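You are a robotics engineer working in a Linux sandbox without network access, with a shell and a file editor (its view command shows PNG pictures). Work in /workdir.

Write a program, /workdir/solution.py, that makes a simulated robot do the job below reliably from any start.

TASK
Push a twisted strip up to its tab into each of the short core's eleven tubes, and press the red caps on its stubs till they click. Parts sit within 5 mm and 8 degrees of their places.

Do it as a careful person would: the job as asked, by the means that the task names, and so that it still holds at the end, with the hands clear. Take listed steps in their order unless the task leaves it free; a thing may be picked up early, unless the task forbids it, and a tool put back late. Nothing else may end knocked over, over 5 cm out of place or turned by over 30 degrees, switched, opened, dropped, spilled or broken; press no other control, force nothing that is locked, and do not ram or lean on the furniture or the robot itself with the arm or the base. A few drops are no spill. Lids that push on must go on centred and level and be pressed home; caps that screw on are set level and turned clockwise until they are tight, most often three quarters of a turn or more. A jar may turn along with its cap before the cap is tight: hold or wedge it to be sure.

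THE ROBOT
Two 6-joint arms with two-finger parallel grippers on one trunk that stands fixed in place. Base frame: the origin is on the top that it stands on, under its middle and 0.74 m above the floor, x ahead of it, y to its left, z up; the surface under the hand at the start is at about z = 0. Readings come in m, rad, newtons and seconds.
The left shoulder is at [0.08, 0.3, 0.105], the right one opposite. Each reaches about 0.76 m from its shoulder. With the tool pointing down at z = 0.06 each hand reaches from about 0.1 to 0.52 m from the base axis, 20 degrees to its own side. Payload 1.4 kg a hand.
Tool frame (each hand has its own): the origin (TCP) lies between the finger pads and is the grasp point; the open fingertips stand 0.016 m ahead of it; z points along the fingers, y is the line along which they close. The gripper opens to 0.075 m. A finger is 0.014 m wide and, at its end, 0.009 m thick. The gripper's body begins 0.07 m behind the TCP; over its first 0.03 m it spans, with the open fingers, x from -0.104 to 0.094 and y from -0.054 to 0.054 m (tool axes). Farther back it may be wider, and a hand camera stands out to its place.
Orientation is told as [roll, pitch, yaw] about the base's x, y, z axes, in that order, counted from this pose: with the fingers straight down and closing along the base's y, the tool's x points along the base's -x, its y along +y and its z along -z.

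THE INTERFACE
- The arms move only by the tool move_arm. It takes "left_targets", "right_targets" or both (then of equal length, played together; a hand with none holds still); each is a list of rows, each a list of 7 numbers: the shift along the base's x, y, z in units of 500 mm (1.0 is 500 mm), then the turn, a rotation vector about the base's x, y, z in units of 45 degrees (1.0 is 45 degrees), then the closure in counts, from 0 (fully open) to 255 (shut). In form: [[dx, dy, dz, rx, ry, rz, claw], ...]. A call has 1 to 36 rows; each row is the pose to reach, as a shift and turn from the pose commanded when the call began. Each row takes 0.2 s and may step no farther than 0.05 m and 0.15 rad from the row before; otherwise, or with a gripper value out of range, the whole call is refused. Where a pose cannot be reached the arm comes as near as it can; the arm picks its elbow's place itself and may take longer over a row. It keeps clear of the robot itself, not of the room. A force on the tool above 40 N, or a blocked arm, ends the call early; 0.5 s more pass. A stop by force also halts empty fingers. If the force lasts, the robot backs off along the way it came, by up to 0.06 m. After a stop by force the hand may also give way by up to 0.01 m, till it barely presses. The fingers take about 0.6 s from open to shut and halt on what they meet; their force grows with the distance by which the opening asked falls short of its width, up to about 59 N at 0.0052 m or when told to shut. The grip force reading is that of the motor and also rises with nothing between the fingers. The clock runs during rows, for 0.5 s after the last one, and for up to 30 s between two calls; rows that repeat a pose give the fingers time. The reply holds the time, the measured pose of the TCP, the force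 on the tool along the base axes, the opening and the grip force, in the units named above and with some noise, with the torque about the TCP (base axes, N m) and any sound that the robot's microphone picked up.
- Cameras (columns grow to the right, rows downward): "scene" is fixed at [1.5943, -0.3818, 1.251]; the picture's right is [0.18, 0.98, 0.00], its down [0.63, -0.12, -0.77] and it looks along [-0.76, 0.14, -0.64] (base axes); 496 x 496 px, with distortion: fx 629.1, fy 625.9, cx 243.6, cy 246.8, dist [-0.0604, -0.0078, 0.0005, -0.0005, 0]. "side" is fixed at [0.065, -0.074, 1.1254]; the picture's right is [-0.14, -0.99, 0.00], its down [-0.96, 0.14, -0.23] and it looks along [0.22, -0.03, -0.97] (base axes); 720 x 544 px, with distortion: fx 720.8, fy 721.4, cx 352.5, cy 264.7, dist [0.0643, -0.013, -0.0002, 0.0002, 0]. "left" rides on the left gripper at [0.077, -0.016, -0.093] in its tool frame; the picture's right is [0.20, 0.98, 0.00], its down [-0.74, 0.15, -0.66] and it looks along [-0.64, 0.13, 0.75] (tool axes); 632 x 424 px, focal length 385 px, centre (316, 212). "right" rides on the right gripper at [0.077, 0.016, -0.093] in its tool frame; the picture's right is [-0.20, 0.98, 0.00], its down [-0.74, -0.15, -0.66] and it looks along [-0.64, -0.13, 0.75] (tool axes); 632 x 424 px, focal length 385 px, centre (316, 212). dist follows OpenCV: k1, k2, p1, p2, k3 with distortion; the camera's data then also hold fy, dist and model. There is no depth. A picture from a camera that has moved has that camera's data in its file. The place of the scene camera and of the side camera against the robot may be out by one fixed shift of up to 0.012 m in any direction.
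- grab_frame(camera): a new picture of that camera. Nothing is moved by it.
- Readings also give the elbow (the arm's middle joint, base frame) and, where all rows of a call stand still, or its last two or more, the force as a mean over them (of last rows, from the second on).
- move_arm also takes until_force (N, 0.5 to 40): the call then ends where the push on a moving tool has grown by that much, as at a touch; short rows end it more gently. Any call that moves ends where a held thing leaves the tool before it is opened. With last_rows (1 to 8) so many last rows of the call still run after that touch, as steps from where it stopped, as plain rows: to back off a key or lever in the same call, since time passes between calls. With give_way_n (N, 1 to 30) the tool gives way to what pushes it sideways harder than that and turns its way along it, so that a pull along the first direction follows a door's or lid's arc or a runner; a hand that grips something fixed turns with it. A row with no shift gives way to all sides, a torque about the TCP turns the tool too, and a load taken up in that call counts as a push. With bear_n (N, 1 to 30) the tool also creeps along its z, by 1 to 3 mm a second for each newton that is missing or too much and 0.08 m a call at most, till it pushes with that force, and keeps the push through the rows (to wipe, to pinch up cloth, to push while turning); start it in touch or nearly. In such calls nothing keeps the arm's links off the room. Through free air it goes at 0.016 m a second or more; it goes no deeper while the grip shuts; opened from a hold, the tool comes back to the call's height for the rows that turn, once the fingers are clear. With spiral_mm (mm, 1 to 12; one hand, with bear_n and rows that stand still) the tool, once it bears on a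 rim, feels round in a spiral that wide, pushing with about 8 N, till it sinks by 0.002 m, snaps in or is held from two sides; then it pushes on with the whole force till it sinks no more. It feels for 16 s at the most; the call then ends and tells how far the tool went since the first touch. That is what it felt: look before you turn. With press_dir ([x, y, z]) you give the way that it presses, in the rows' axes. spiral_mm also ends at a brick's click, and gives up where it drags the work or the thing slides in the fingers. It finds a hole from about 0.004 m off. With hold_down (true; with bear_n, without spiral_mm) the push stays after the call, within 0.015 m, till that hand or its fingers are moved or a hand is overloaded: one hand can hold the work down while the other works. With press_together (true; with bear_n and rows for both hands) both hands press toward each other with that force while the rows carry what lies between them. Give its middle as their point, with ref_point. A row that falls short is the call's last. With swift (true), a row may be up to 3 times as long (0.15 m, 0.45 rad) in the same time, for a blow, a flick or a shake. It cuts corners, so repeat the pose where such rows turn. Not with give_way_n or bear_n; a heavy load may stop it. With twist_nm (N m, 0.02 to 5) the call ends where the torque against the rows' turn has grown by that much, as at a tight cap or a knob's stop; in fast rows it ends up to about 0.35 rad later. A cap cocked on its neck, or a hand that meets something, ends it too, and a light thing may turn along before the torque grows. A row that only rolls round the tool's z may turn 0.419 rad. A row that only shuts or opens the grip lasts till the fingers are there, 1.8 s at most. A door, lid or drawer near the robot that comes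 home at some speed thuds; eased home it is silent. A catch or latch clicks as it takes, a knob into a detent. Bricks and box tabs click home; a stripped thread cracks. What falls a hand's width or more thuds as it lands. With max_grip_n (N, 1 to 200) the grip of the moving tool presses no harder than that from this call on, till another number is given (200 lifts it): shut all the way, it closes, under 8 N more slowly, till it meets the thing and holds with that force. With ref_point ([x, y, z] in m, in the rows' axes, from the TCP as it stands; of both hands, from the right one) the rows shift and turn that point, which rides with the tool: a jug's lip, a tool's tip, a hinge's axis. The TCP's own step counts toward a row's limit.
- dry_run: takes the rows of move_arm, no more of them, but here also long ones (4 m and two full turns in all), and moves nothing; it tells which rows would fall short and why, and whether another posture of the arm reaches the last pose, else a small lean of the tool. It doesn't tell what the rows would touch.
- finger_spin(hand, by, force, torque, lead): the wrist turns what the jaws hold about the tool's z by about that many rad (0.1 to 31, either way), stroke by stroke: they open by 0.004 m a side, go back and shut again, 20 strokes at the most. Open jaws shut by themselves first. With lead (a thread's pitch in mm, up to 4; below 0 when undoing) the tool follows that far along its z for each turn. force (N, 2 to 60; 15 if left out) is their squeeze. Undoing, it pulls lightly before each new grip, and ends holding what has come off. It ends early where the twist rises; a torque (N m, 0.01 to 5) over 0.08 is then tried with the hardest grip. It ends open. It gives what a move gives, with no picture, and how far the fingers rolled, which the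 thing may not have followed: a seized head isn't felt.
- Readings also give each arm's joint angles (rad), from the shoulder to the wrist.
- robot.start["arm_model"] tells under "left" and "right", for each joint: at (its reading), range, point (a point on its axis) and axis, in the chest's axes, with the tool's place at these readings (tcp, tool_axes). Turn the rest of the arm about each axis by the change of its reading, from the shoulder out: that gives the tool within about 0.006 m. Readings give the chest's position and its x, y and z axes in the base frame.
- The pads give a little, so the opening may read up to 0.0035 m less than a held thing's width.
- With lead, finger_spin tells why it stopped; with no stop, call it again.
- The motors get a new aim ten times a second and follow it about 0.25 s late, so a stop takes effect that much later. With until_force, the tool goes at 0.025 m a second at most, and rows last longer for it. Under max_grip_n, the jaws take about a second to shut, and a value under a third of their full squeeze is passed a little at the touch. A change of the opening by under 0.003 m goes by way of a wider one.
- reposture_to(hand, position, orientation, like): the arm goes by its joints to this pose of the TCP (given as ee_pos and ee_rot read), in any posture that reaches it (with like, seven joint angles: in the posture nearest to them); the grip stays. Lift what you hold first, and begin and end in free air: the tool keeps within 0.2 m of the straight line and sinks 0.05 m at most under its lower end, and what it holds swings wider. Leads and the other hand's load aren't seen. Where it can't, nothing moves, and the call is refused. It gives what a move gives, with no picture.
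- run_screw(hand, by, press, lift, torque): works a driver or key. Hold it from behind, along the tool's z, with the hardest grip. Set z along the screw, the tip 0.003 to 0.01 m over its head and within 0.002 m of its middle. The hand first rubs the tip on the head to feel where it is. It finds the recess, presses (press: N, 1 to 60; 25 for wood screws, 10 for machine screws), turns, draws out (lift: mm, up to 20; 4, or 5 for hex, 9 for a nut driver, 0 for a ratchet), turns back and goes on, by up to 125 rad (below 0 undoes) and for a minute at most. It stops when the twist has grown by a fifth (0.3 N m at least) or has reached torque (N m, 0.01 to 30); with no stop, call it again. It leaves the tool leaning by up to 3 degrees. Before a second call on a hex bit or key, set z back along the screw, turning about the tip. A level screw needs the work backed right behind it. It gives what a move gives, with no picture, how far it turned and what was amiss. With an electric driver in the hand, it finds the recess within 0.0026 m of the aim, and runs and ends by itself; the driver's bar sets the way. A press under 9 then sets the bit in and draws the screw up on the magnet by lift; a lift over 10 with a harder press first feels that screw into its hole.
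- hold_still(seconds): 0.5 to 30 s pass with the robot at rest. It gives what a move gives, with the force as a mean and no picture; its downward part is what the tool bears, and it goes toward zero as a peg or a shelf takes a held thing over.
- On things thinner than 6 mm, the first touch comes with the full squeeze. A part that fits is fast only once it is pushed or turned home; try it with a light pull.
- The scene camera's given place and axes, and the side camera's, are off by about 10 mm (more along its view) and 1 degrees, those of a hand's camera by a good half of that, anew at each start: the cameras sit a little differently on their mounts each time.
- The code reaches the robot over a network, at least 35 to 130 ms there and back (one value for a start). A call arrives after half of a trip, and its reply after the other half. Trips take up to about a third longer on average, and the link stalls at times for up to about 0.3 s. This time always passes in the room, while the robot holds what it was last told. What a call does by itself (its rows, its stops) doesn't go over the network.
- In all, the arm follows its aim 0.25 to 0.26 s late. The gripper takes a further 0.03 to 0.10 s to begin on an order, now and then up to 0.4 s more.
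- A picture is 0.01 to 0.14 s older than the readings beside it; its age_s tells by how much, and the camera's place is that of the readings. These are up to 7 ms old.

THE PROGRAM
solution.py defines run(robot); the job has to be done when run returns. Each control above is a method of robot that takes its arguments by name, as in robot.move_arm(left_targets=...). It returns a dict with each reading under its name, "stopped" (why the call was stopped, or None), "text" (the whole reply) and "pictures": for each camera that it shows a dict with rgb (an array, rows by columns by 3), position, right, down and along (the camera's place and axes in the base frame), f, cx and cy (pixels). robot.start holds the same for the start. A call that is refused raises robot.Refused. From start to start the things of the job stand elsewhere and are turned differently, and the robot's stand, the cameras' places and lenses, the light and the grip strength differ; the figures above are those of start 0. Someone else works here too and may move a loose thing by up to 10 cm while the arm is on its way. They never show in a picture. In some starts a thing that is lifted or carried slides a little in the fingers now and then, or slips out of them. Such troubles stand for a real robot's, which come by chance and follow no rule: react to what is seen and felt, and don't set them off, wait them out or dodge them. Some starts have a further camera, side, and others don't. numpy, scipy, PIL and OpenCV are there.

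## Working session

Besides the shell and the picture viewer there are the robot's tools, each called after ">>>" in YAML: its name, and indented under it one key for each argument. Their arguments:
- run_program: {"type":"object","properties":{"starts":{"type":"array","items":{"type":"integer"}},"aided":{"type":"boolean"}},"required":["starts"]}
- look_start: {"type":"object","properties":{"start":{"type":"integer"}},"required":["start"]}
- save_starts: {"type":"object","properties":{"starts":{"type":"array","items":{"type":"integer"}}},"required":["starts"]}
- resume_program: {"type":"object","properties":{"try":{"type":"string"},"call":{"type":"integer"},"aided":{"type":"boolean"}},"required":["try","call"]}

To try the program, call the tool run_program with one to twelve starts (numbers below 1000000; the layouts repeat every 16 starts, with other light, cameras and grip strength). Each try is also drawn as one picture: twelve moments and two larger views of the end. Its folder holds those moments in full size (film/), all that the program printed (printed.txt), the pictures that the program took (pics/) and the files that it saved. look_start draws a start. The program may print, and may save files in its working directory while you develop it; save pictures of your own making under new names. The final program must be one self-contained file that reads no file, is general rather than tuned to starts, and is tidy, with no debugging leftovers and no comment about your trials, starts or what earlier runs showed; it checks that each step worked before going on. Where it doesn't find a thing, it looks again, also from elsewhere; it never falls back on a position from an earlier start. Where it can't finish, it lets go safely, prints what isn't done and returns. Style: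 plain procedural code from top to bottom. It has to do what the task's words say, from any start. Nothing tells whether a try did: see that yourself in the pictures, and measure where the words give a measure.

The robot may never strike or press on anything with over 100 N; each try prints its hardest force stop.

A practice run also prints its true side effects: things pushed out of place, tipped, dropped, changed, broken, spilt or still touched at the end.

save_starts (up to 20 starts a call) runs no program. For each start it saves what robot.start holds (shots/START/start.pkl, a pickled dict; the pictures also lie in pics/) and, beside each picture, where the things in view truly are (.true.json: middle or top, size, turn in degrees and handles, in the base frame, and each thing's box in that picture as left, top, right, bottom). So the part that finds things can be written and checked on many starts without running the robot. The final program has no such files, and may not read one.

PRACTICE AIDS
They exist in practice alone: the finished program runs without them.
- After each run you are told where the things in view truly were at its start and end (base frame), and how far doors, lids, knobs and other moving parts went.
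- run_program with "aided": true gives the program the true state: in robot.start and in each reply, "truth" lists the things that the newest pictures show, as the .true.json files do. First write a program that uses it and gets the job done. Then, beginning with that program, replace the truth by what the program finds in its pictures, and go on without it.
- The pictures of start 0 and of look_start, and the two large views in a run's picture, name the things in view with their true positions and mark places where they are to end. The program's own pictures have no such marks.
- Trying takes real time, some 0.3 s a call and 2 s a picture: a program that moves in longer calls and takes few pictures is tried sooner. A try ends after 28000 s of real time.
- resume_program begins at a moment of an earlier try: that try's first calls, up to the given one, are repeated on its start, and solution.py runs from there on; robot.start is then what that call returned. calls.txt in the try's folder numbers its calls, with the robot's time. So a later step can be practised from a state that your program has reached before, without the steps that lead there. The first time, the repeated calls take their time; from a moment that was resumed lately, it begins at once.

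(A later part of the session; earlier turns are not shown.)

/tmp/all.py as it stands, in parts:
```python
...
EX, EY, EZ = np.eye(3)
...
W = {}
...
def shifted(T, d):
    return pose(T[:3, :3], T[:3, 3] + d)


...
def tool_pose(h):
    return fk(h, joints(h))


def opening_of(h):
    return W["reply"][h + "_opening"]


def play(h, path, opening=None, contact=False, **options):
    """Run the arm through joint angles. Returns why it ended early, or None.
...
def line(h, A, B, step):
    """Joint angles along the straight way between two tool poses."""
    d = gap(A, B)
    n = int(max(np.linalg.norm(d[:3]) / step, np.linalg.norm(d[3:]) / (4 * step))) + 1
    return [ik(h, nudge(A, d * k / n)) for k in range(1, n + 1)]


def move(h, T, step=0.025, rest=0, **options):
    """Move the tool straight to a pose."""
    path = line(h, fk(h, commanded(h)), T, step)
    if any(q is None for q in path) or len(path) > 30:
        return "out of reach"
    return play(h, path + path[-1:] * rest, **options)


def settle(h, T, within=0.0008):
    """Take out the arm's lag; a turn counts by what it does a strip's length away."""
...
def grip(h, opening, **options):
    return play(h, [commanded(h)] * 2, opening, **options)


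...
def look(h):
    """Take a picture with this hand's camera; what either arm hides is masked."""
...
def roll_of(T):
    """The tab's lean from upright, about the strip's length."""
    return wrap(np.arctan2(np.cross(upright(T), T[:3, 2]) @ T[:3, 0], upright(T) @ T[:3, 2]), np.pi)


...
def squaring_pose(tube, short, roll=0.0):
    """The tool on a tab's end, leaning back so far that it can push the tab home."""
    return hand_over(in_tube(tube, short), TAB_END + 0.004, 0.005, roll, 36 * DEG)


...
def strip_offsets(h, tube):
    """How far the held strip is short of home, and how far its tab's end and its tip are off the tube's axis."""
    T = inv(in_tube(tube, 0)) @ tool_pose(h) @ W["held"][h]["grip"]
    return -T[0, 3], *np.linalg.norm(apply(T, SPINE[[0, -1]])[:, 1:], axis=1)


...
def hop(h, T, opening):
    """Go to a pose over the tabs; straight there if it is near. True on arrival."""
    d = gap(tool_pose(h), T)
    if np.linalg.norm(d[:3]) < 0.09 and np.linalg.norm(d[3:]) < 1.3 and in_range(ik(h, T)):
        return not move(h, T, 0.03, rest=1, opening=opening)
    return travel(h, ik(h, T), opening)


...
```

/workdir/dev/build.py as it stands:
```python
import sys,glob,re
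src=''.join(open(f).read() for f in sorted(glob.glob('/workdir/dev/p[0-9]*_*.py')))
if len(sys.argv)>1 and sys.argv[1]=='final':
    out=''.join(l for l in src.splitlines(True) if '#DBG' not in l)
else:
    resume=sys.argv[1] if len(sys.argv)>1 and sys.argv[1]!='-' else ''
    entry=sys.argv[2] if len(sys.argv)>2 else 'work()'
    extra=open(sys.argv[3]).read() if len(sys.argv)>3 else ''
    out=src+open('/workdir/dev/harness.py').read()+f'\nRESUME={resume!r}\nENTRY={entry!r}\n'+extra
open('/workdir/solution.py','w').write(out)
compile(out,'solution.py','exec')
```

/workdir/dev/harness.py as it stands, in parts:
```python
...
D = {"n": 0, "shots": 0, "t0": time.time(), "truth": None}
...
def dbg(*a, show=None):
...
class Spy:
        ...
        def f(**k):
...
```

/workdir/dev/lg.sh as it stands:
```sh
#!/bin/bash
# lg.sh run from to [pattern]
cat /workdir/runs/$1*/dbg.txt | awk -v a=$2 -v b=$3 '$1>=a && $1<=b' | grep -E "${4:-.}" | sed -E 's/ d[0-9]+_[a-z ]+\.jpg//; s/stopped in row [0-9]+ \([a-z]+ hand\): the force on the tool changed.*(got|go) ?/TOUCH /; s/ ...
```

View /workdir/v/m.png

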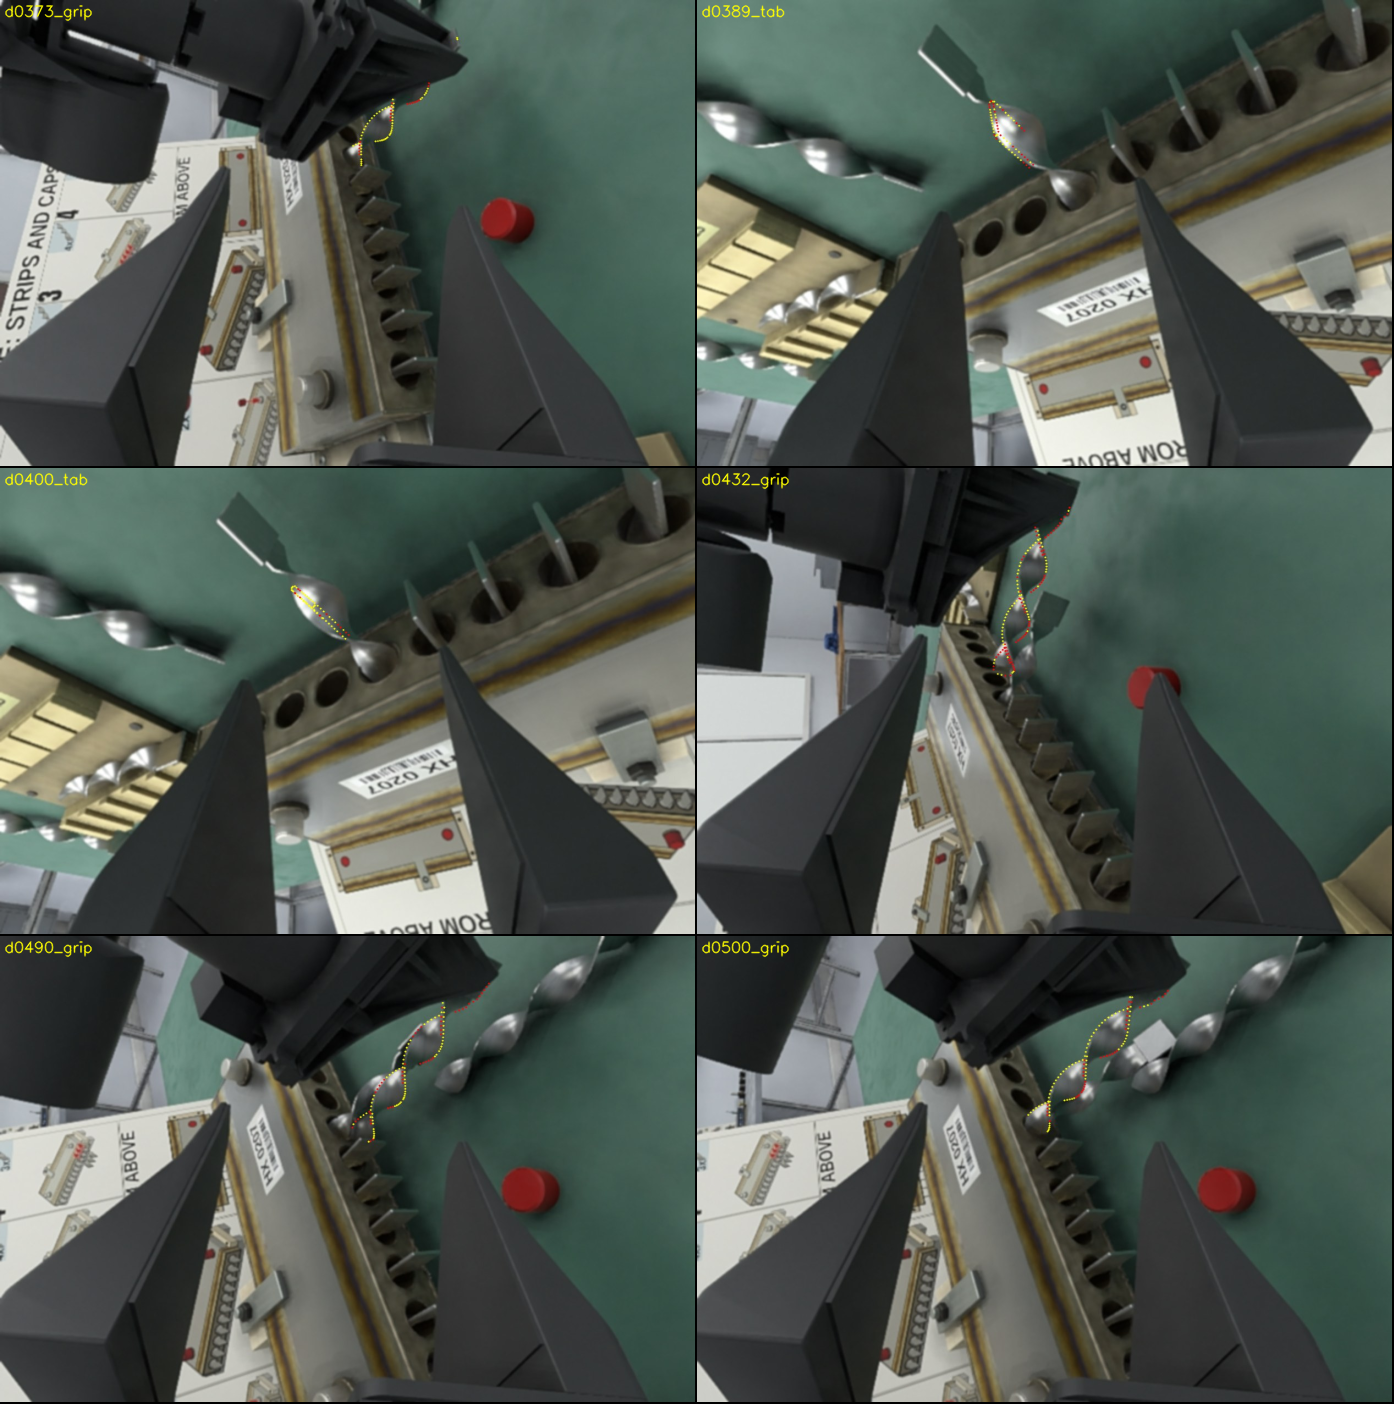

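```bash
cd /workdir/dev; for d in ../runs/019_* ../runs/022_*; do awk -v r=${d: -2} '$2=="plan"{p=$6} $2=="shut"{o=$3} $2=="in"{s=$5; k=1; n=$1} k==1&&$2=="tab"&&$3=="held"{h=$4; k=2} k==2&&$2=="tab"&&$3!="held"{ if (o>0.012||s>26||h!="True") print r,n,"pitch",p,"open",o,"short",s,h,$4,$5; k=0}' $d/dbg.txt; done | cut -c1-110
cat > x_rel.py <<'E'
def peek(tag):
    v=look('left'); dbg(tag,[(x['centre'],x['tilt'],x['yaw']) for x in D['truth'] if x['name'][0]=='t' and x['centre'][2]>0.03 and x['centre'][1]<-0.17 and x['centre'][1]>-0.22],W['reply']['right_wrist_force'],show=(v,[]))
def trial():
    h,tube='right',6
    peek('a'); short=strip_offsets(h,tube)[0]; roll=roll_of(tool_pose(h) @ W["held"][h]["grip"])
    W["held"][h] = None
    grip(h, opening_of(h) + 0.013, contact=True); peek('open')
    move(h, shifted(tool_pose(h), (-0.004, 0, 0.032)), 0.012); peek('up')
    tool = squaring_pose(tube, short, 0)
    entry = shifted(tool, (0, -0.006 * np.sign(roll), -0.003)); above = shifted(entry, 0.03 * EZ)
    hop(h, above, 0.022); settle(h, above, 0.001); peek('above')
    play(h, line(h, above, entry, 0.006)); peek('entry')
    play(h, line(h, entry, tool, 0.006)); peek('tool')
E
python build.py /workdir/runs/022_start45/pic0373.pkl@373 'measure_grip("right");slide("right",6,0.0353,0.005,until_force=14);trial()' x_rel.py
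```

```text
16 84 pitch 15, open 0.0218 short 18.33 True 0.9313 [0.2,0.1,-1.4,-0.3,-0.0,-0.0]
16 119 pitch 5, open 0.0008 short 27.96 True 0.8906 [-4.0,-0.0,-1.4,8.3,-0.0,-0.0]
19 181 pitch 5, open 0.0012 short 35.66 True 0.7589 [-18.3,2.0,-1.4,-0.6,-0.0,-0.0]
19 668 pitch 5, open 0.0008 short 27.5 True 0.8056 [-11.0,-0.6,-1.4,7.7,-0.0,-0.0]
19 725 pitch 5, open 0.0217 short 28.01 True 0.8475 [-1.5,0.2,-1.6,0.7,-0.1,0.1]
28 327 pitch 15, open 0.0013 short 26.9 True 0.7615 [-3.5,0.9,-1.5,-0.0,-0.0,-0.1]
28 662 pitch 15, open 0.0219 short 18.32 True 0.621 [-11.0,-0.3,-1.5,1.0,-0.0,0.1]
28 803 pitch 5, open 0.0017 short 26.44 True 0.9228 [-5.8,1.2,-1.3,-8.0,0.0,0.0]
29 387 pitch 5, open 0.0226 short 27.25 True 0.7619 [-6.8,0.5,-1.5,0.7,-0.0,0.0]
29 804 pitch 5, open 0.0011 short 31.57 True 0.5183 [-10.9,0.4,-1.2,-3.2,0.1,-0.1]
18 376 pitch 15, open 0.0221 short 15.29 True 0.8352 [0.3,0.5,-1.3,6.9,0.0,0.0]
18 435 pitch 5, open 0.0221 short 28.03 True 0.7729 [-5.4,0.1,-1.5,-6.0,-0.0,-0.1]
18 541 pitch -3, open 0.0008 short 29.52 True 0.7782 [-12.1,-0.7,-1.4,0.6,-0.0,0.1]
18 583 pitch 15, open 0.022 short 17.62 True 0.9181 [-2.2,0.3,-1.4,0.7,-0.0,-0.1]
22 610 pitch -3, open 0.0217 short 36.94 True 0.7633 [-8.9,0.1,-1.4,0.8,-0.0,-0.0]
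22 951 pitch -3, open 0.0221 short 31.29 True 0.8582 [-11.3,-0.8,-1.5,7.7,-0.0,0.0]
23 91 pitch -3, open 0.0222 short 32.06 True 0.8226 [-2.3,0.2,-1.5,-0.1,-0.0,-0.1]
23 219 pitch -3, open 0.0015 short 40.47 True 0.8874 [-4.2,-0.0,-1.4,0.4,-0.0,-0.0]
23 340 pitch -3, open 0.0017 short 42.1 True 0.8605 [-1.0,0.6,-1.4,0.7,-0.0,0.0]
23 418 pitch 15, open 0.022 short 20.01 True 0.7622 [-17.7,-0.7,-1.4,8.6,0.0,0.0]
23 713 pitch -3, open 0.0223 short 38.21 True 0.4169 [-39.2,-2.2,-1.5,5.9,-0.0,0.1]
24 163 pitch 25, open 0.0214 short 13.92 True 0.8183 [-4.3,0.8,-1.5,-7.9,-0.0,-0.0]
24 205 pitch 5, open 0.0006 short 29.78 True 0.775 [-4.1,-1.2,-1.4,0.6,-0.0,-0.0]
24 380 pitch 15, open 0.0219 short 18.87 True 0.7073 [-2.3,0.2,-1.4,0.2,-0.0,-0.0]
25 78 pitch -3, open 0.0012 short 30.13 True 0.7351 [-19.2,1.3,-1.4,0.3,-0.0,-0.0]
37 228 pitch 15, open 0.022 short 16.89 True 0.7915 [0.5,-0.3,-1.5,11.1,-0.0,-0.1]
37 330 pitch 5, open 0.0015 short 30.22 True 0.7447 [0.0,0.0,-1.4,9.9,0.0,0.0]
37 410 pitch 15, open 0.0225 short 16.81 True 0.7927 [-0.3,0.1,-1.4,1.2,-0.0,-0.0]
37 488 pitch 15, open 0.0228 short 18.01 True 0.7838 [-2.1,0.9,-1.5,0.4,-0.0,-0.1]
37 572 pitch 15, open 0.0219 short 18.43 True 0.5835 [-3.6,1.0,-1.3,-4.1,0.0,-0.1]
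45 219 pitch -3, open 0.0008 short 28.92 True 0.776 [-4.5,-0.1,-1.5,0.7,-0.0,0.0]
45 374 pitch -3, open 0.0215 short 37.68 False 0.2466 [-34.1,-2.1,-1.4,31.0,-0.0,0.0]
```

>>> resume_program:
  try: "022_start45"
  call: 373
  aided: true

```text
start 45: the program ran to its end; ended at 697 s after 14 calls; force stops 0; side effects: sc strip4 is still touched; picture: runs/023_start45/film.png
truly, at the start (base frame, m): tabbed strip middle [0.355, 0.282, 0.009], turned -1.0 degrees; tabbed strip middle [0.368, 0.306, 0.009], turned 173.0 degrees; tabbed strip middle [0.359, 0.161, 0.03], turned 0.0 degrees; tabbed strip middle [0.194, 0.002, 0.009], turned -6.0 degrees; tabbed strip middle [0.359, 0.095, 0.03], turned 0.0 degrees; tabbed strip middle [0.359, 0.062, 0.03], turned 0.0 degrees; tabbed strip middle [0.242, -0.391, 0.009], turned -90.0 degrees; tabbed strip middle [0.228, -0.137, 0.009], turned 130.0 degrees; tabbed strip middle [0.268, -0.292, 0.009], turned -161.0 degrees; tabbed strip middle [0.359, -0.415, 0.018], turned -94.0 degrees; tabbed strip middle [0.393, -0.585, 0.01], turned -164.0 degrees; red dust cap middle [0.179, 0.03, 0.01], turned 28.0 degrees; red dust cap middle [0.332, -0.141, 0.01], turned -130.0 degrees; leaflet middle [0.627, -0.177, 0.133], turned -92.0 degrees
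truly, at the end (base frame, m): tabbed strip middle [0.409, -0.015, 0.043], turned 0.0 degrees; tabbed strip middle [0.203, 0.214, 0.009], turned 84.0 degrees; tabbed strip middle [0.408, -0.043, 0.043], turned 0.0 degrees; tabbed strip middle [0.368, -0.183, 0.041], turned -2.0 degrees; tabbed strip middle [0.409, -0.071, 0.043], turned 0.0 degrees; tabbed strip middle [0.409, -0.1, 0.043], turned 0.0 degrees; tabbed strip middle [0.408, -0.155, 0.043], turned -1.0 degrees; tabbed strip middle [0.409, -0.127, 0.043], turned -1.0 degrees; tabbed strip middle [0.268, -0.292, 0.009], turned -161.0 degrees; tabbed strip middle [0.359, -0.415, 0.018], turned -94.0 degrees; tabbed strip middle [0.393, -0.585, 0.01], turned -164.0 degrees; red dust cap middle [0.179, 0.03, 0.01], turned 28.0 degrees; red dust cap middle [0.282, -0.078, 0.01], turned -129.0 degrees; leaflet middle [0.627, -0.177, 0.133], turned -92.0 degrees
```

```bash
cd /workdir/dev; W=150 ./lg.sh 023 0 2000; cd ..; python - <<'E'
import cv2,glob,numpy as np
fs=sorted(glob.glob('runs/023*/d0*.jpg'))[1:]
ims=[cv2.putText(cv2.imread(f)[0:480,500:1000].copy(),f[-16:],(5,20),0,0.6,(0,255,255)) for f in fs]
cv2.imwrite('v/m.png',np.vstack([np.hstack(ims[:3]),np.hstack(ims[3:6])]))
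E
```

```text
374 grip True 103 158 [-0.7,0.3,-1.2,1.3,-0.1,0.1] [-0.143,0.227,0.176]
376 a [([0.368, -0.182, 0.045], 105, 1.0)] [-3.2, -0.4, -0.9]
378 open [([0.367, -0.183, 0.041], 109, -2.0)] [-1.7, -0.9, -0.4]
380 up [([0.367, -0.183, 0.041], 109, -2.0)] [-0.2, 0.3, -0.4]
383 above [([0.367, -0.183, 0.041], 109, -2.0)] [1.8, 0.0, 0.6]
385 entry [([0.367, -0.183, 0.041], 110, -2.0)] [-2.5, -0.1, 8.6]
387 tool [([0.368, -0.183, 0.041], 114, -2.0)] [0.6, 1.7, 1.9]
387 sim 697.3 real 338 cpu 2
```

View /workdir/v/m.png

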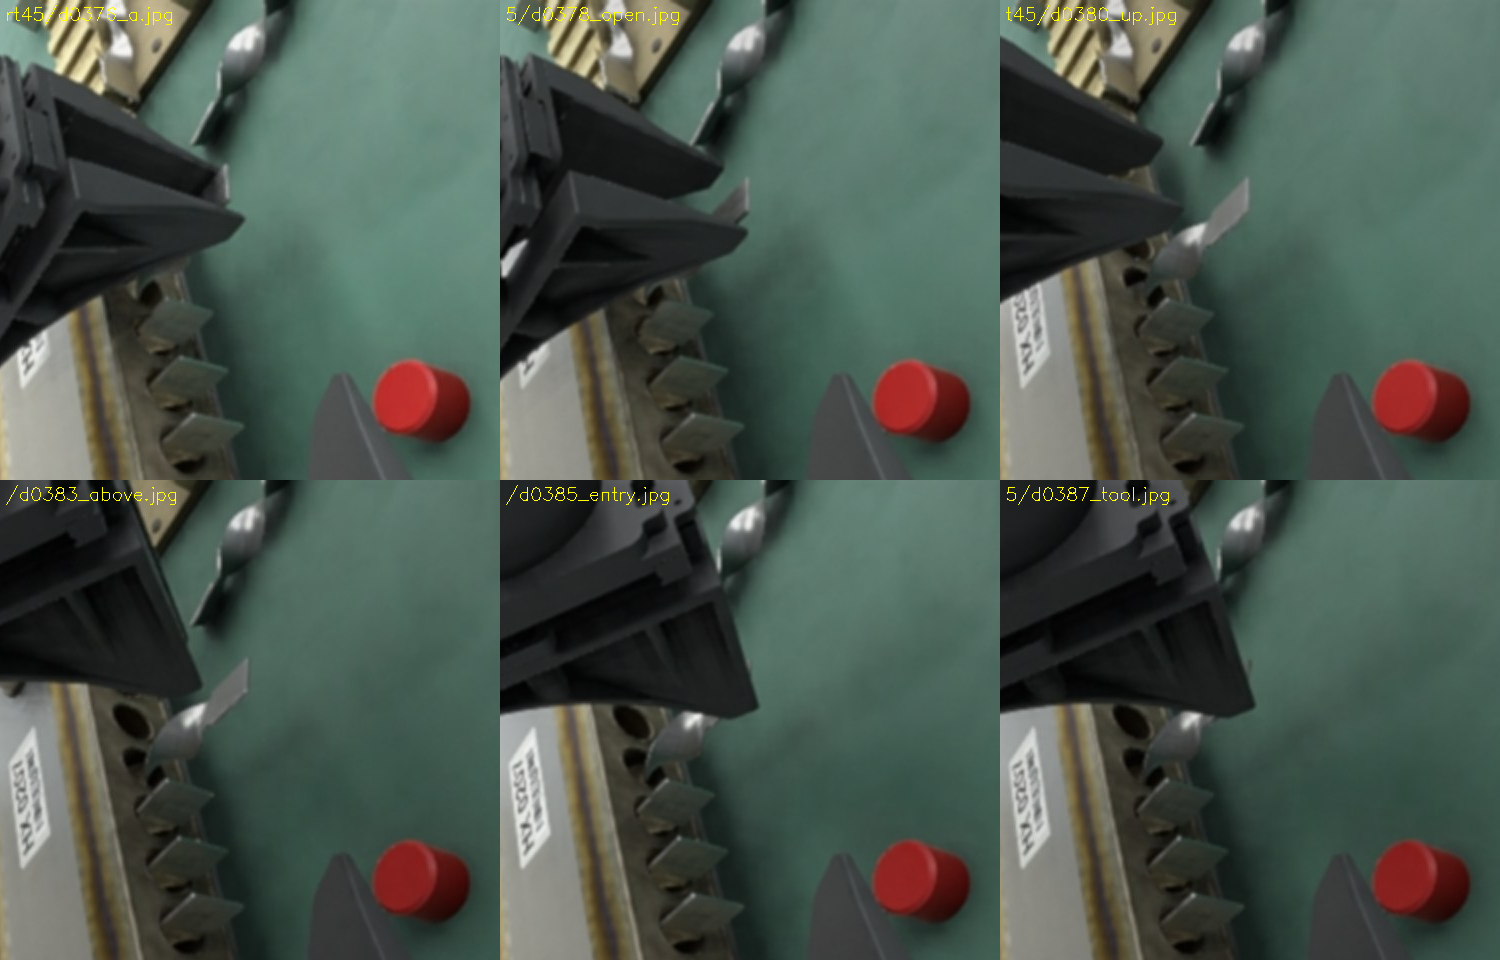

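```bash
cd /workdir/dev; wc -l p*.py harness.py build.py; cat build.py; cat sm.sh; cat lg.sh
```

```text
  201 p1_base.py
  251 p2_see.py
  215 p3_strip.py
  166 p4_map.py
  300 p5_move.py
   93 p6_find.py
  278 p7_strips.py
  261 p8_insert.py
  189 p9_caps.py
  110 p9_main.py
  119 harness.py
   11 build.py
 2194 total
import sys,glob,re
src=''.join(open(f).read() for f in sorted(glob.glob('/workdir/dev/p[0-9]*_*.py')))
if len(sys.argv)>1 and sys.argv[1]=='final':
    out=''.join(l for l in src.splitlines(True) if '#DBG' not in l)
else:
    resume=sys.argv[1] if len(sys.argv)>1 and sys.argv[1]!='-' else ''
    entry=sys.argv[2] if len(sys.argv)>2 else 'work()'
    extra=open(sys.argv[3]).read() if len(sys.argv)>3 else ''
    out=src+open('/workdir/dev/harness.py').read()+f'\nRESUME={resume!r}\nENTRY={entry!r}\n'+extra
open('/workdir/solution.py','w').write(out)
compile(out,'solution.py','exec')
#!/bin/bash
# sm.sh run [from]: one line a step
W=220 ./lg.sh $1 ${2:-0} 9999 "chose|plan|give up|shut|>>|CRASH|Error|exit|Not done|tab held" | grep -v "head pan.*]$" | sed -E 's/head pan, tilt: \[[^]]*\] \| //' | awk '$2=="chose"{printf "\n%s %s%s",$1,$3,substr($4,1,1); if($NF=="True") printf "*"} $2=="plan"{printf " %s%s%s%s%s%s%s",$4,$5,$6,$7,$8,$9,$10} $2=="shut"{printf " %s%s",$3,($5=="True"?"":" EMPTY")} $2=="give"{printf " GIVEUP@%s %s",$1,$4} $2=="tab"{printf " %s",($4=="True"?"s":"MISS")} $2==">>"{printf " [%s %s %s %s]",$1,$3,$4,$5}'; echo; tail -n 12 /workdir/runs/$1*/dbg.txt | grep -E "Not done|exit|Error"
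#!/bin/bash
# lg.sh run from to [pattern]
cat /workdir/runs/$1*/dbg.txt | awk -v a=$2 -v b=$3 '$1>=a && $1<=b' | grep -E "${4:-.}" | sed -E 's/ d[0-9]+_[a-z ]+\.jpg//; s/stopped in row [0-9]+ \([a-z]+ hand\): the force on the tool changed.*(got|go) ?/TOUCH /; s/stopped in row [0-9]+ \([a-z]+ hand\): //; s/; the commanded pose.*//; s/\(the readings are.*//; s/hand out of reach, approached as far as the arm can/OOR/; s/checkpoint; //' | cut -c1-${W:-140}
```

```bash
cd /workdir/dev; cat p1_base.py p8_insert.py
```

```text
"""Push eleven twisted strips into the short core's tubes, then press the red caps onto its stubs.

The hand cameras calibrate both arms on the core and map the loose parts. One hand holds a strip
by its tab while the other hand's camera guides it into the tube.
"""
import functools
import itertools
import math

import cv2
import numpy as np
from scipy.spatial import cKDTree
from scipy.spatial.distance import cdist
from scipy.spatial.transform import Rotation

HANDS = ("left", "right")
SIDE = {"left": 1.0, "right": -1.0}
OTHER = {"left": "right", "right": "left"}
EX, EY, EZ = np.eye(3)
DOWN = np.diag([-1.0, 1.0, -1.0])
DEG = np.pi / 180

# The arm: link lengths, the forearm's bend, the tool's offset from the roll axis, joint ranges.
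UPPER, FORE, BEND, WRIST, TOOL, CRANK = 0.264, 0.2522, 0.2402, 0.074, 0.166, 0.0443
Q_LOW = np.array([-2.0, -1.535, 0.035, -1.535, -1.535, -2.059])
Q_HIGH = np.array([2.0, 2.059, 3.054, 1.535, 1.535, 2.059])
FULL_OPENING, FINGER_TIP = 0.075, 0.013
# A finger's cross-sections in the tool frame: z, the x of its sloping back, its thickness.
FINGER = np.array([(0.012, -0.006, 0.0025), (-0.014, -0.027, 0.007), (-0.033, -0.043, 0.0145),
                   (-0.048, -0.062, 0.021), (-0.058, -0.097, 0.027), (-0.070, -0.097, 0.029)])

# The core. Its frame lies in the middle mouth, with x along the tubes and z up.
TUBES, TUBE_PITCH, TUBE_RADIUS, TUBE_Z = 11, 0.028, 0.0105, 0.045
MOUTHS = np.outer(5 - np.arange(TUBES), EY) * TUBE_PITCH
LABEL, SEAMS, SEAM_END = (0.0476, 0.0778, -0.0901, -0.0198, 0.0214), (0.0165, 0.111), 0.1607
STUBS, STUB_TOP, COLLAR_TOP, CORE_TOP = np.array([(0.0565, 0.135), (0.0565, -0.135)]), 0.0855, 0.071, 0.067
# Boxes in its frame, with z from the table: body, brackets, clamp, capped stubs; the racks' plates and combs.
FIXTURES = np.array([[(0, 0.128), (-0.166, 0.166), (0, CORE_TOP)], [(0, 0.115), (-0.192, 0.192), (0, 0.03)],
                     [(0.085, 0.17), (0.025, 0.078), (0, 0.1)]]
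                    + [[(x - 0.012, x + 0.012), (y - 0.012, y + 0.012), (0, 0.09)] for x, y in STUBS]
                    + [[x, y, (0, z)] for y in ((0.196, 0.405), (-0.372, -0.196))
                       for x, z in (((-0.105, 0.069), 0.008), ((-0.075, -0.047), 0.025), ((0.01, 0.056), 0.029))])
RACKED_Z, WALL = 0.03, 0.6

# All that the program knows: readings, commands, calibration and the map of the parts.
W = {}


# ---------------------------------------------------------------- geometry

def rot(v):
    x, y, z = map(float, v)
    angle = math.hypot(x, y, z) + 1e-30
    x, y, z, c, s, k = x / angle, y / angle, z / angle, math.cos(angle), math.sin(angle), 1 - math.cos(angle)
    return np.array([(c + x * x * k, x * y * k - z * s, x * z * k + y * s),
                     (x * y * k + z * s, c + y * y * k, y * z * k - x * s),
                     (x * z * k - y * s, y * z * k + x * s, c + z * z * k)])


def rotvec(R):
    axis, cosine = np.array([R[2, 1] - R[1, 2], R[0, 2] - R[2, 0], R[1, 0] - R[0, 1]]) / 2, (R.trace() - 1) / 2
    sine = math.hypot(*axis) + 1e-30
    return axis * (math.atan2(sine, cosine) / sine) if cosine > -0.99 else Rotation.from_matrix(R).as_rotvec()


def pose(R=np.eye(3), p=(0, 0, 0)):
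    T = np.zeros((4, 4))
    T[:3, :3], T[:3, 3], T[3, 3] = R, p, 1
    return T


def inv(T):
    return pose(T[:3, :3].T, -T[:3, :3].T @ T[:3, 3])


def apply(T, X):
    return np.asarray(X) @ T[:3, :3].T + T[:3, 3]


def nudge(T, x):
    """T moved by a shift and a turn that are given in its own axes."""
    return T @ pose(rot(x[3:6]), x[:3])


def gap(A, B):
    """The shift and turn, in A's axes, that lead from A to B."""
    D = inv(A) @ B
    return np.r_[D[:3, 3], rotvec(D[:3, :3])]


def shifted(T, d):
    return pose(T[:3, :3], T[:3, 3] + d)


def unit(v):
    return v / (np.linalg.norm(v, axis=-1, keepdims=True) + 1e-12)


def heading(T):
    return np.arctan2(T[1, 0], T[0, 0])


def wrap(a, period=2 * np.pi):
    return (a + period / 2) % period - period / 2


# ---------------------------------------------------------------- kinematics

def arm_chain(h, q):
    """The tool's pose, and the shoulder, elbow, pitch joint and wrist centre."""
    pitch = q[1] + q[2] + q[3]
    angles = np.array([q[1], q[1] + q[2] - BEND, pitch])
    lengths = np.array([UPPER, FORE, WRIST])
    out = 0.02 + np.r_[0, np.cumsum(lengths * np.sin(angles))]
    up = 0.105 + np.r_[0, np.cumsum(lengths * np.cos(angles))]
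    joints = np.c_[0.06 + out * np.cos(q[0]), 0.3 * SIDE[h] + out * np.sin(q[0]), up]
    R = rot(EZ * q[0]) @ rot(EY * pitch) @ rot(EX * q[4]) @ rot(EZ * q[5])
    return pose(R, joints[3] + R @ (CRANK, 0, TOOL)), joints


def fk(h, q):
    return arm_chain(h, q)[0]


def ik(h, T):
    """Joint angles for a tool pose, whatever their ranges; None where it is too far."""
    x, y, z = (T[:3] @ (-CRANK, 0, -TOOL, 1) - (0.06, 0.3 * SIDE[h], 0.105)).tolist()
    turn = math.atan2(y, x)
    M = rot((0, 0, -turn)) @ T[:3, :3]
    pitch = math.atan2(M[0, 2], M[2, 2]) % (2 * np.pi)
    out, up = math.hypot(x, y) - 0.02 - WRIST * math.sin(pitch), z - WRIST * math.cos(pitch)
    c = (out ** 2 + up ** 2 - UPPER ** 2 - FORE ** 2) / (2 * UPPER * FORE)
    if abs(c) >= 1:
        return None
    elbow = math.acos(c)
    lean = math.atan2(out, up) - math.atan2(FORE * math.sin(elbow), UPPER + FORE * c)
    return np.array([turn, lean, elbow + BEND, pitch - lean - elbow - BEND,
                     math.atan2(-M[1, 2], math.hypot(M[1, 0], M[1, 1])), math.atan2(M[1, 0], M[1, 1])])


def read_pose(h):
    r = W["reply"]
    return pose(Rotation.from_euler("xyz", r[h + "_ee_rot"]).as_matrix() @ DOWN, r[h + "_ee_pos"])


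def given_pose(picture):
    u, _, vt = np.linalg.svd(np.c_[picture["right"], picture["down"], picture["along"]])
    return pose(u @ vt, picture["position"])


# ---------------------------------------------------------------- calibration
# Unknowns: for each arm six joint offsets and six errors of its camera's mount; the core's x, y, yaw.

def offsets(h, x=None):
    k = 12 * HANDS.index(h)
    return (W["cal"] if x is None else x)[k:k + 6]


def mount(h, x=None):
    k = 12 * HANDS.index(h) + 6
    return nudge(W["mount"][h], (W["cal"] if x is None else x)[k:k + 6])


def camera_pose(h, q, x=None):
    return fk(h, q + offsets(h, x)) @ mount(h, x)


def core_pose(x=None):
    cx, cy, yaw = (W["cal"] if x is None else x)[24:]
    return pose(rot(EZ * yaw), (cx, cy, TUBE_Z))


def start_calibration(start):
    arm = np.r_[np.array([0.7, 1.2, 1.0, 1.5, 1.6, 1.6]) * DEG, 0.004, 0.004, 0.008, [0.5 * DEG] * 3]
    W["mount"] = {h: inv(read_pose(h)) @ given_pose(start["pictures"][h]) for h in HANDS}
    W["cal"] = np.r_[np.zeros(24), 0.33, -0.1, 0.0]
    W["cov"] = np.diag(np.r_[arm, arm, 0.3, 0.3, 0.3] ** 2)
    W["tints"] = {h: [] for h in HANDS}


def slopes(f, x):
    return np.array([(f(x + 1e-6 * e) - f(x - 1e-6 * e)) / 2e-6 for e in np.eye(len(x))]).T


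def learn(residual, noise):
    """An iterated Kalman update of the calibration from a residual that should be zero."""
    x = W["cal"]
    for _ in range(3):
        J = slopes(residual, x)
        gain = W["cov"] @ J.T @ np.linalg.inv(J @ W["cov"] @ J.T + noise)
        x = W["cal"] - gain @ (residual(x) + J @ (W["cal"] - x))
    keep = np.eye(len(x)) - gain @ J
    W["cal"], W["cov"] = x, keep @ W["cov"] @ keep.T + gain @ noise @ gain.T


def joint_play(view, T):
    """The covariance that the joints' play gives to a pose T measured in this view."""
    h, q = view["hand"], view["q"]
    seen = inv(camera_pose(h, q)) @ T
    J = slopes(lambda d: gap(T, camera_pose(h, q + d) @ seen), np.zeros(6))
    return J @ np.diag((np.array([0.2, 0.1, 0.1, 0.15, 0.2, 0.2]) * DEG) ** 2) @ J.T


# ---------------------------------------------------------------- pushing strips in

def watch(h, subject, middle, way):
    """Bring the other hand's camera to where it sees some points and the core, clear of h's way."""
    eye, marks = OTHER[h], apply(core_pose(), core_marks())
    X, weights = np.vstack([subject, marks]), np.r_[np.full(len(subject), 45 / len(subject)), np.ones(len(marks))]
    for _ in range(2):
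        eyes = eyes_round(middle, (0.17, 0.36), (100 * SIDE[eye], 155 * SIDE[eye]), (20, 55), 150)
        penalties = 1.3 * np.linalg.norm(eyes - middle, axis=1) + np.maximum(0.55 - unit(eyes - middle)[:, 2], 0) / 2
        penalties += grazing(eyes, middle) + 0.2 * (np.linalg.norm(eyes - (tool_pose(eye) @ mount(eye))[:3, 3], axis=1) < 0.04)
        if go_to_see(eye, X, eyes, weights, penalties, way):
            return True
    return False


def watch_strip(h, tube):
    grip = W["held"][h]["grip"]
    subject = np.vstack([apply(tool_pose(h) @ grip, SPINE[4:]), apply(in_tube(tube, 0), STRIP_SHAPE[4::27])])
    way = [holding(in_tube(tube, short), grip) for short in (0.015, 0.07, READY)]
    way = [T for T in way if ik(h, T) is not None] + [tool_pose(h)]
    return watch(h, subject, apply(in_tube(tube, 0.04), (SHOULDER, 0, 0)), way)


def metal_within(view, T):
    X = apply(T, np.vstack([strip_point(np.linspace(SHOULDER, TIP, 41), s) for s in (-0.7, 0, 0.7)]))
    uv = project(view, X[~in_core(X)])
    return np.sum((sample(view["pure"], uv) - 0.5) * sample(view["free"], uv))


def measure_grip(h):
    """Measure the held strip against the core with the other hand's camera. False if that fails."""
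    view, held, tool = look(OTHER[h]), W["held"][h], tool_pose(h)
    sighted = sight_core(view)
    prior = tool @ held["taken"]
    pinch = rolled(prior, -lean(held["taken"])) @ pose(p=TAB_GRIP * EX)
    J = slopes(lambda d: gap(prior, nudge(pinch, d) @ inv(pinch) @ prior), np.zeros(6))
    cov = J @ np.diag(np.array([0.004, 0.0015, 0.004, 5 * DEG, 8 * DEG, 1.2 * DEG]) ** 2) @ J.T
    guesses = [nudge(pinch, (x, 0, z, 0, pitch * DEG, 0)) @ inv(pinch) @ prior for x, z, pitch in
               itertools.product((0, -0.005, 0.005), (0, -0.004, 0.004), np.arange(-36, 37, 3))]
    guesses = [tool @ held["grip"]] + sorted(guesses, key=lambda T: -metal_within(view, T))[:3]
    fits = [fit_outline([view], T, measure_strip, cov, (7, 5, 4, 3, 2, 1.5), prior)[0] for T in guesses]
    T = max(fits, key=lambda T: strip_support(view, T)[0])
    support, possible = strip_support(view, T)
    dbg("grip", sighted, round(support), possible, gap(pinch, T @ inv(prior) @ pinch) * SC, (view["T"] - T)[:3, 3], show=(view, [T]))  #DBG
    if support < max(0.45 * possible, 40):
        return False
    held["grip"] = inv(tool) @ T
    return True


def strip_offsets(h, tube):
    """How far the held strip is short of home, and how far its tab's end and its tip are off the tube's axis."""
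    T = inv(in_tube(tube, 0)) @ tool_pose(h) @ W["held"][h]["grip"]
    return -T[0, 3], *np.linalg.norm(apply(T, SPINE[[0, -1]])[:, 1:], axis=1)


def edge_gap(tool):
    """How far the tool can go along the tubes before its fingers' sloping backs meet the core's edge."""
    low, high = apply(inv(core_pose()) @ tool, [(-0.006, 0, FINGER_TIP), (-0.097, 0, -0.058)])
    return -np.interp(0.0675 - TUBE_Z, (low[2], high[2]), (low[0], high[0]))


def slide(h, tube, short, step, **options):
    """Move the held strip onto the tube's axis, this far short of home. Returns any trouble."""
    goal = holding(in_tube(tube, short), W["held"][h]["grip"])
    q = ik(h, goal)
    if not in_range(q) or clearances(h, q, 0.002, obstacles(h))[2] < 0:
        return "no room"
    return move(h, goal, step, **options)


def line_up(h, tube):
    """Hold the strip just before the mouth and in line with it, as the other camera sees it. True if so."""
    for _ in range(5):
        if not holds(h) or not (measure_grip(h) or watch_strip(h, tube) and measure_grip(h)):
            return False
        short, tab_off, tip_off = strip_offsets(h, tube)
        dbg("off", short * 1000, tab_off * 1000, tip_off * 1000)  #DBG
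        if slide(h, tube, READY, 0.01):
            return False
        settle(h, holding(in_tube(tube, READY), W["held"][h]["grip"]))
        if max(tab_off, tip_off) < 0.004:
            return True
    return False


def start_strip(h, tube):
    """Guide the held strip into the tube as far as the fingers let it. Returns what is left to go, or None."""
    held = W["held"][h]
    ready = holding(in_tube(tube, READY + 0.006), held["grip"])
    if not travel(h, ik(h, shifted(ready, 0.03 * EZ))) or move(h, ready, 0.015) or not watch_strip(h, tube):
        return None
    for _ in range(4):
        if not line_up(h, tube):
            return None
        held["taken"] = held["grip"]
        trouble = slide(h, tube, READY - 0.04, 0.005, until_force=12)
        seen = holds(h) and measure_grip(h)
        short, tab_off, tip_off = strip_offsets(h, tube)
        dbg("enter", trouble, seen, short * 1000, tab_off * 1000, tip_off * 1000, W["reply"][h + "_wrist_force"])  #DBG
        if seen and short < READY - 0.028 and tip_off < 0.005:
            last = short - edge_gap(holding(in_tube(tube, short), held["grip"])) + 0.005
            trouble = slide(h, tube, max(last, 0.012), 0.005, until_force=14)
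            short = strip_offsets(h, tube)[0]
            dbg("in", trouble, last * 1000, short * 1000, W["reply"][h + "_wrist_force"])  #DBG
            if short < 0.045:
                return short
        if not holds(h) or move(h, shifted(tool_pose(h), (short - READY - 0.006) * core_pose()[:3, 0]), 0.008):
            return None
    return None


def square_tab(h, tube, short, roll, bias):
    """Take a tab by its end, turn it upright but for a bias, push it home and let go. True if it was there.

    A tab that lies flat is first tipped up by one finger that comes down beside its middle.
    """
    tool = squaring_pose(tube, short, bias)
    entry = shifted(tool, (0, -0.006 * np.sign(roll), -0.003)) if abs(roll) > 30 * DEG else tool
    above = shifted(entry, 0.03 * EZ)
    if not hop(h, above, 0.022):
        return False
    settle(h, above, 0.001)
    play(h, line(h, above, entry, 0.006) + line(h, entry, tool, 0.006))
    settle(h, tool)
    grip(h, 0)
    there = holds(h)
    dbg("tab held", there, opening_of(h), gap(tool, tool_pose(h)) * SC)  #DBG
    if there and opening_of(h) < 0.006:
        push_home(h, tool, squaring_pose(tube, -0.003, bias))
    dbg("squared", holds(h), W["reply"][h + "_wrist_force"], gap(squaring_pose(tube, 0, bias), tool_pose(h)) * SC)  #DBG
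    step_off(h)
    return there


def push_home(h, start, home):
    """Push a held tab home, raising and lowering it, since the strip's edges catch on the mouth's rim."""
    start, end = shifted(start, 0.002 * EZ), shifted(home, 0.002 * EZ)
    rocking = [ik(h, shifted(home, z * EZ)) for z in (0.004, 0.0045, 0.002, 0, -0.0015)]
    play(h, [ik(h, start)] + line(h, start, end, 0.004) + rocking, contact=True)


def step_off(h):
    """Open the fingers round a tab and rise clear of it."""
    W["held"][h] = None
    grip(h, opening_of(h) + 0.013, contact=True)
    move(h, shifted(tool_pose(h), (-0.004, 0, 0.032)), 0.012)


def hop(h, T, opening):
    """Go to a pose over the tabs; straight there if it is near. True on arrival."""
    d = gap(tool_pose(h), T)
    if np.linalg.norm(d[:3]) < 0.09 and np.linalg.norm(d[3:]) < 1.3 and in_range(ik(h, T)):
        return not move(h, T, 0.03, rest=1, opening=opening)
    return travel(h, ik(h, T), opening)


def check_tab(h, tube):
    """Look at a tube aslant. Returns how far its strip is short of home, its roll, and whether that is sure."""
    found = [(0.0, 0.02, 0.0)]
    for yaw in np.array([-38, 26, -50]) * DEG * SIDE[h]:
        if hop(h, checking_pose(tube, yaw), 0.06):
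            view = look(h)
            sighted = sight_core(view)
            T, share = find_tab(view, tube)
            dbg("tab", sighted, share, gap(in_tube(tube, 0), T) * SC, true_tab(tube), show=(view, [(T, measure_tab)]))  #DBG
            found.append((share * (1 if sighted else 0.5), -gap(in_tube(tube, 0), T)[0], roll_of(T)))
            if found[-1][0] > 0.7:
                break
    share, short, roll = max(found)
    return short, roll, share > 0.66


def seat(h, tube, short, roll):
    """Bring a strip that lies in its tube home, with its tab upright, and note how it is seen to end."""
    mark_tube(tube, True)
    make_room(h, seating_way(h, tube))
    bias, misses = 0.0, 0
    for _ in range(8):
        there = square_tab(h, tube, max(short, 0), roll, bias)
        short, roll, sure = check_tab(h, tube)
        W["seated"][tube] = sure and short < 0.0025 and abs(roll) < 4.5 * DEG
        misses = 0 if there else misses + 1
        if W["seated"][tube]:
            return
        if misses > 1:
            mark_tube(tube, False)
            return
        bias = np.clip(bias - 0.6 * roll, -0.17, 0.17) if sure and abs(roll) < 20 * DEG else 0.0


def mark_tube(tube, filled):
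    W["filled"][tube] = filled
    W["fitted"] = [{"T": in_tube(k, 0)} for k in np.flatnonzero(W["filled"])]


def fill_tube(h, tube):
    """Put the held strip into a tube. True if it has left the hand that way."""
    short = start_strip(h, tube)
    if short is None:
        return False
    roll = roll_of(tool_pose(h) @ W["held"][h]["grip"])
    step_off(h)
    seat(h, tube, short, roll)
    return True


def parts_missing():
    return len(W["strips"]) + W["filled"].sum() < TUBES or len(W["caps"]) + sum(W["capped"]) < len(STUBS)


def take(h, part, parts, shape, grasp, plan):
    """Look closely at a part, plan anew and pick it up. Returns the grasp, or None."""
    part["fails"] += 1
    close_up(h, part, shape * 1.05, grasp["tool"])
    if not part["support"]:
        forget(parts, part)
        if parts_missing():
            search_near(part["T"][:3, 3])
        return None
    order = (True, False) if int(part["fails"]) % 3 else (False, True)
    plans = (plan(h, part, direct, margin) for margin in (0.003, -0.002) for direct in order)
    grasp = next(filter(None, plans), None) if part["whole"] else None
    dbg("plan", part.get("lift"), grasp and grasp["info"], grasp and "place" in grasp)  #DBG
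    if grasp is None or not pick(h, grasp, part["lift"]):
        return None
    grasp["fails"] = part["fails"] - 1 + 0.3
    forget(parts, part)
    return grasp


def give_up_hold(h, parts, place_for):
    """After a step has failed: lay down what is still held, or look for what has gone."""
    dbg("give up", holds(h), tool_pose(h)[:3, 3])  #DBG
    held = W["held"][h]
    held["fails"] += 1
    for _ in range(3):
        grip(h, 0)
        place = place_for(h, held, HANDS, obstacles(h)) if holds(h) else None
        if place and lay_down(h, place, parts):
            return
    where = (tool_pose(h) @ held["grip"])[:3, 3]
    if holds(h):
        move(h, shifted(tool_pose(h), (0.012 - where[2]) * EZ), 0.01, until_force=10)
    let_go(h)
    search_near(where)


def strip_step(tube):
    """Put a strip into the tube, or lay one ready for it. False if no strip can be had."""
    job = choose_strip(tube)
    if job is None:
        return False
    strip, h, grasp = job
    dbg("chose", tube, h, strip["T"][:3, 3], heading(strip["T"]) / DEG, roll_of(strip["T"]) / DEG, "place" in grasp)  #DBG
    grasp = take(h, strip, W["strips"], STRIP_SHAPE, grasp, lambda h, s, *how: strip_plan(h, s, tube, *how))
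    if grasp and not (lay_down(h, grasp["place"], W["strips"]) if "place" in grasp else fill_tube(h, tube)):
        give_up_hold(h, W["strips"], strip_place)
    return True
```

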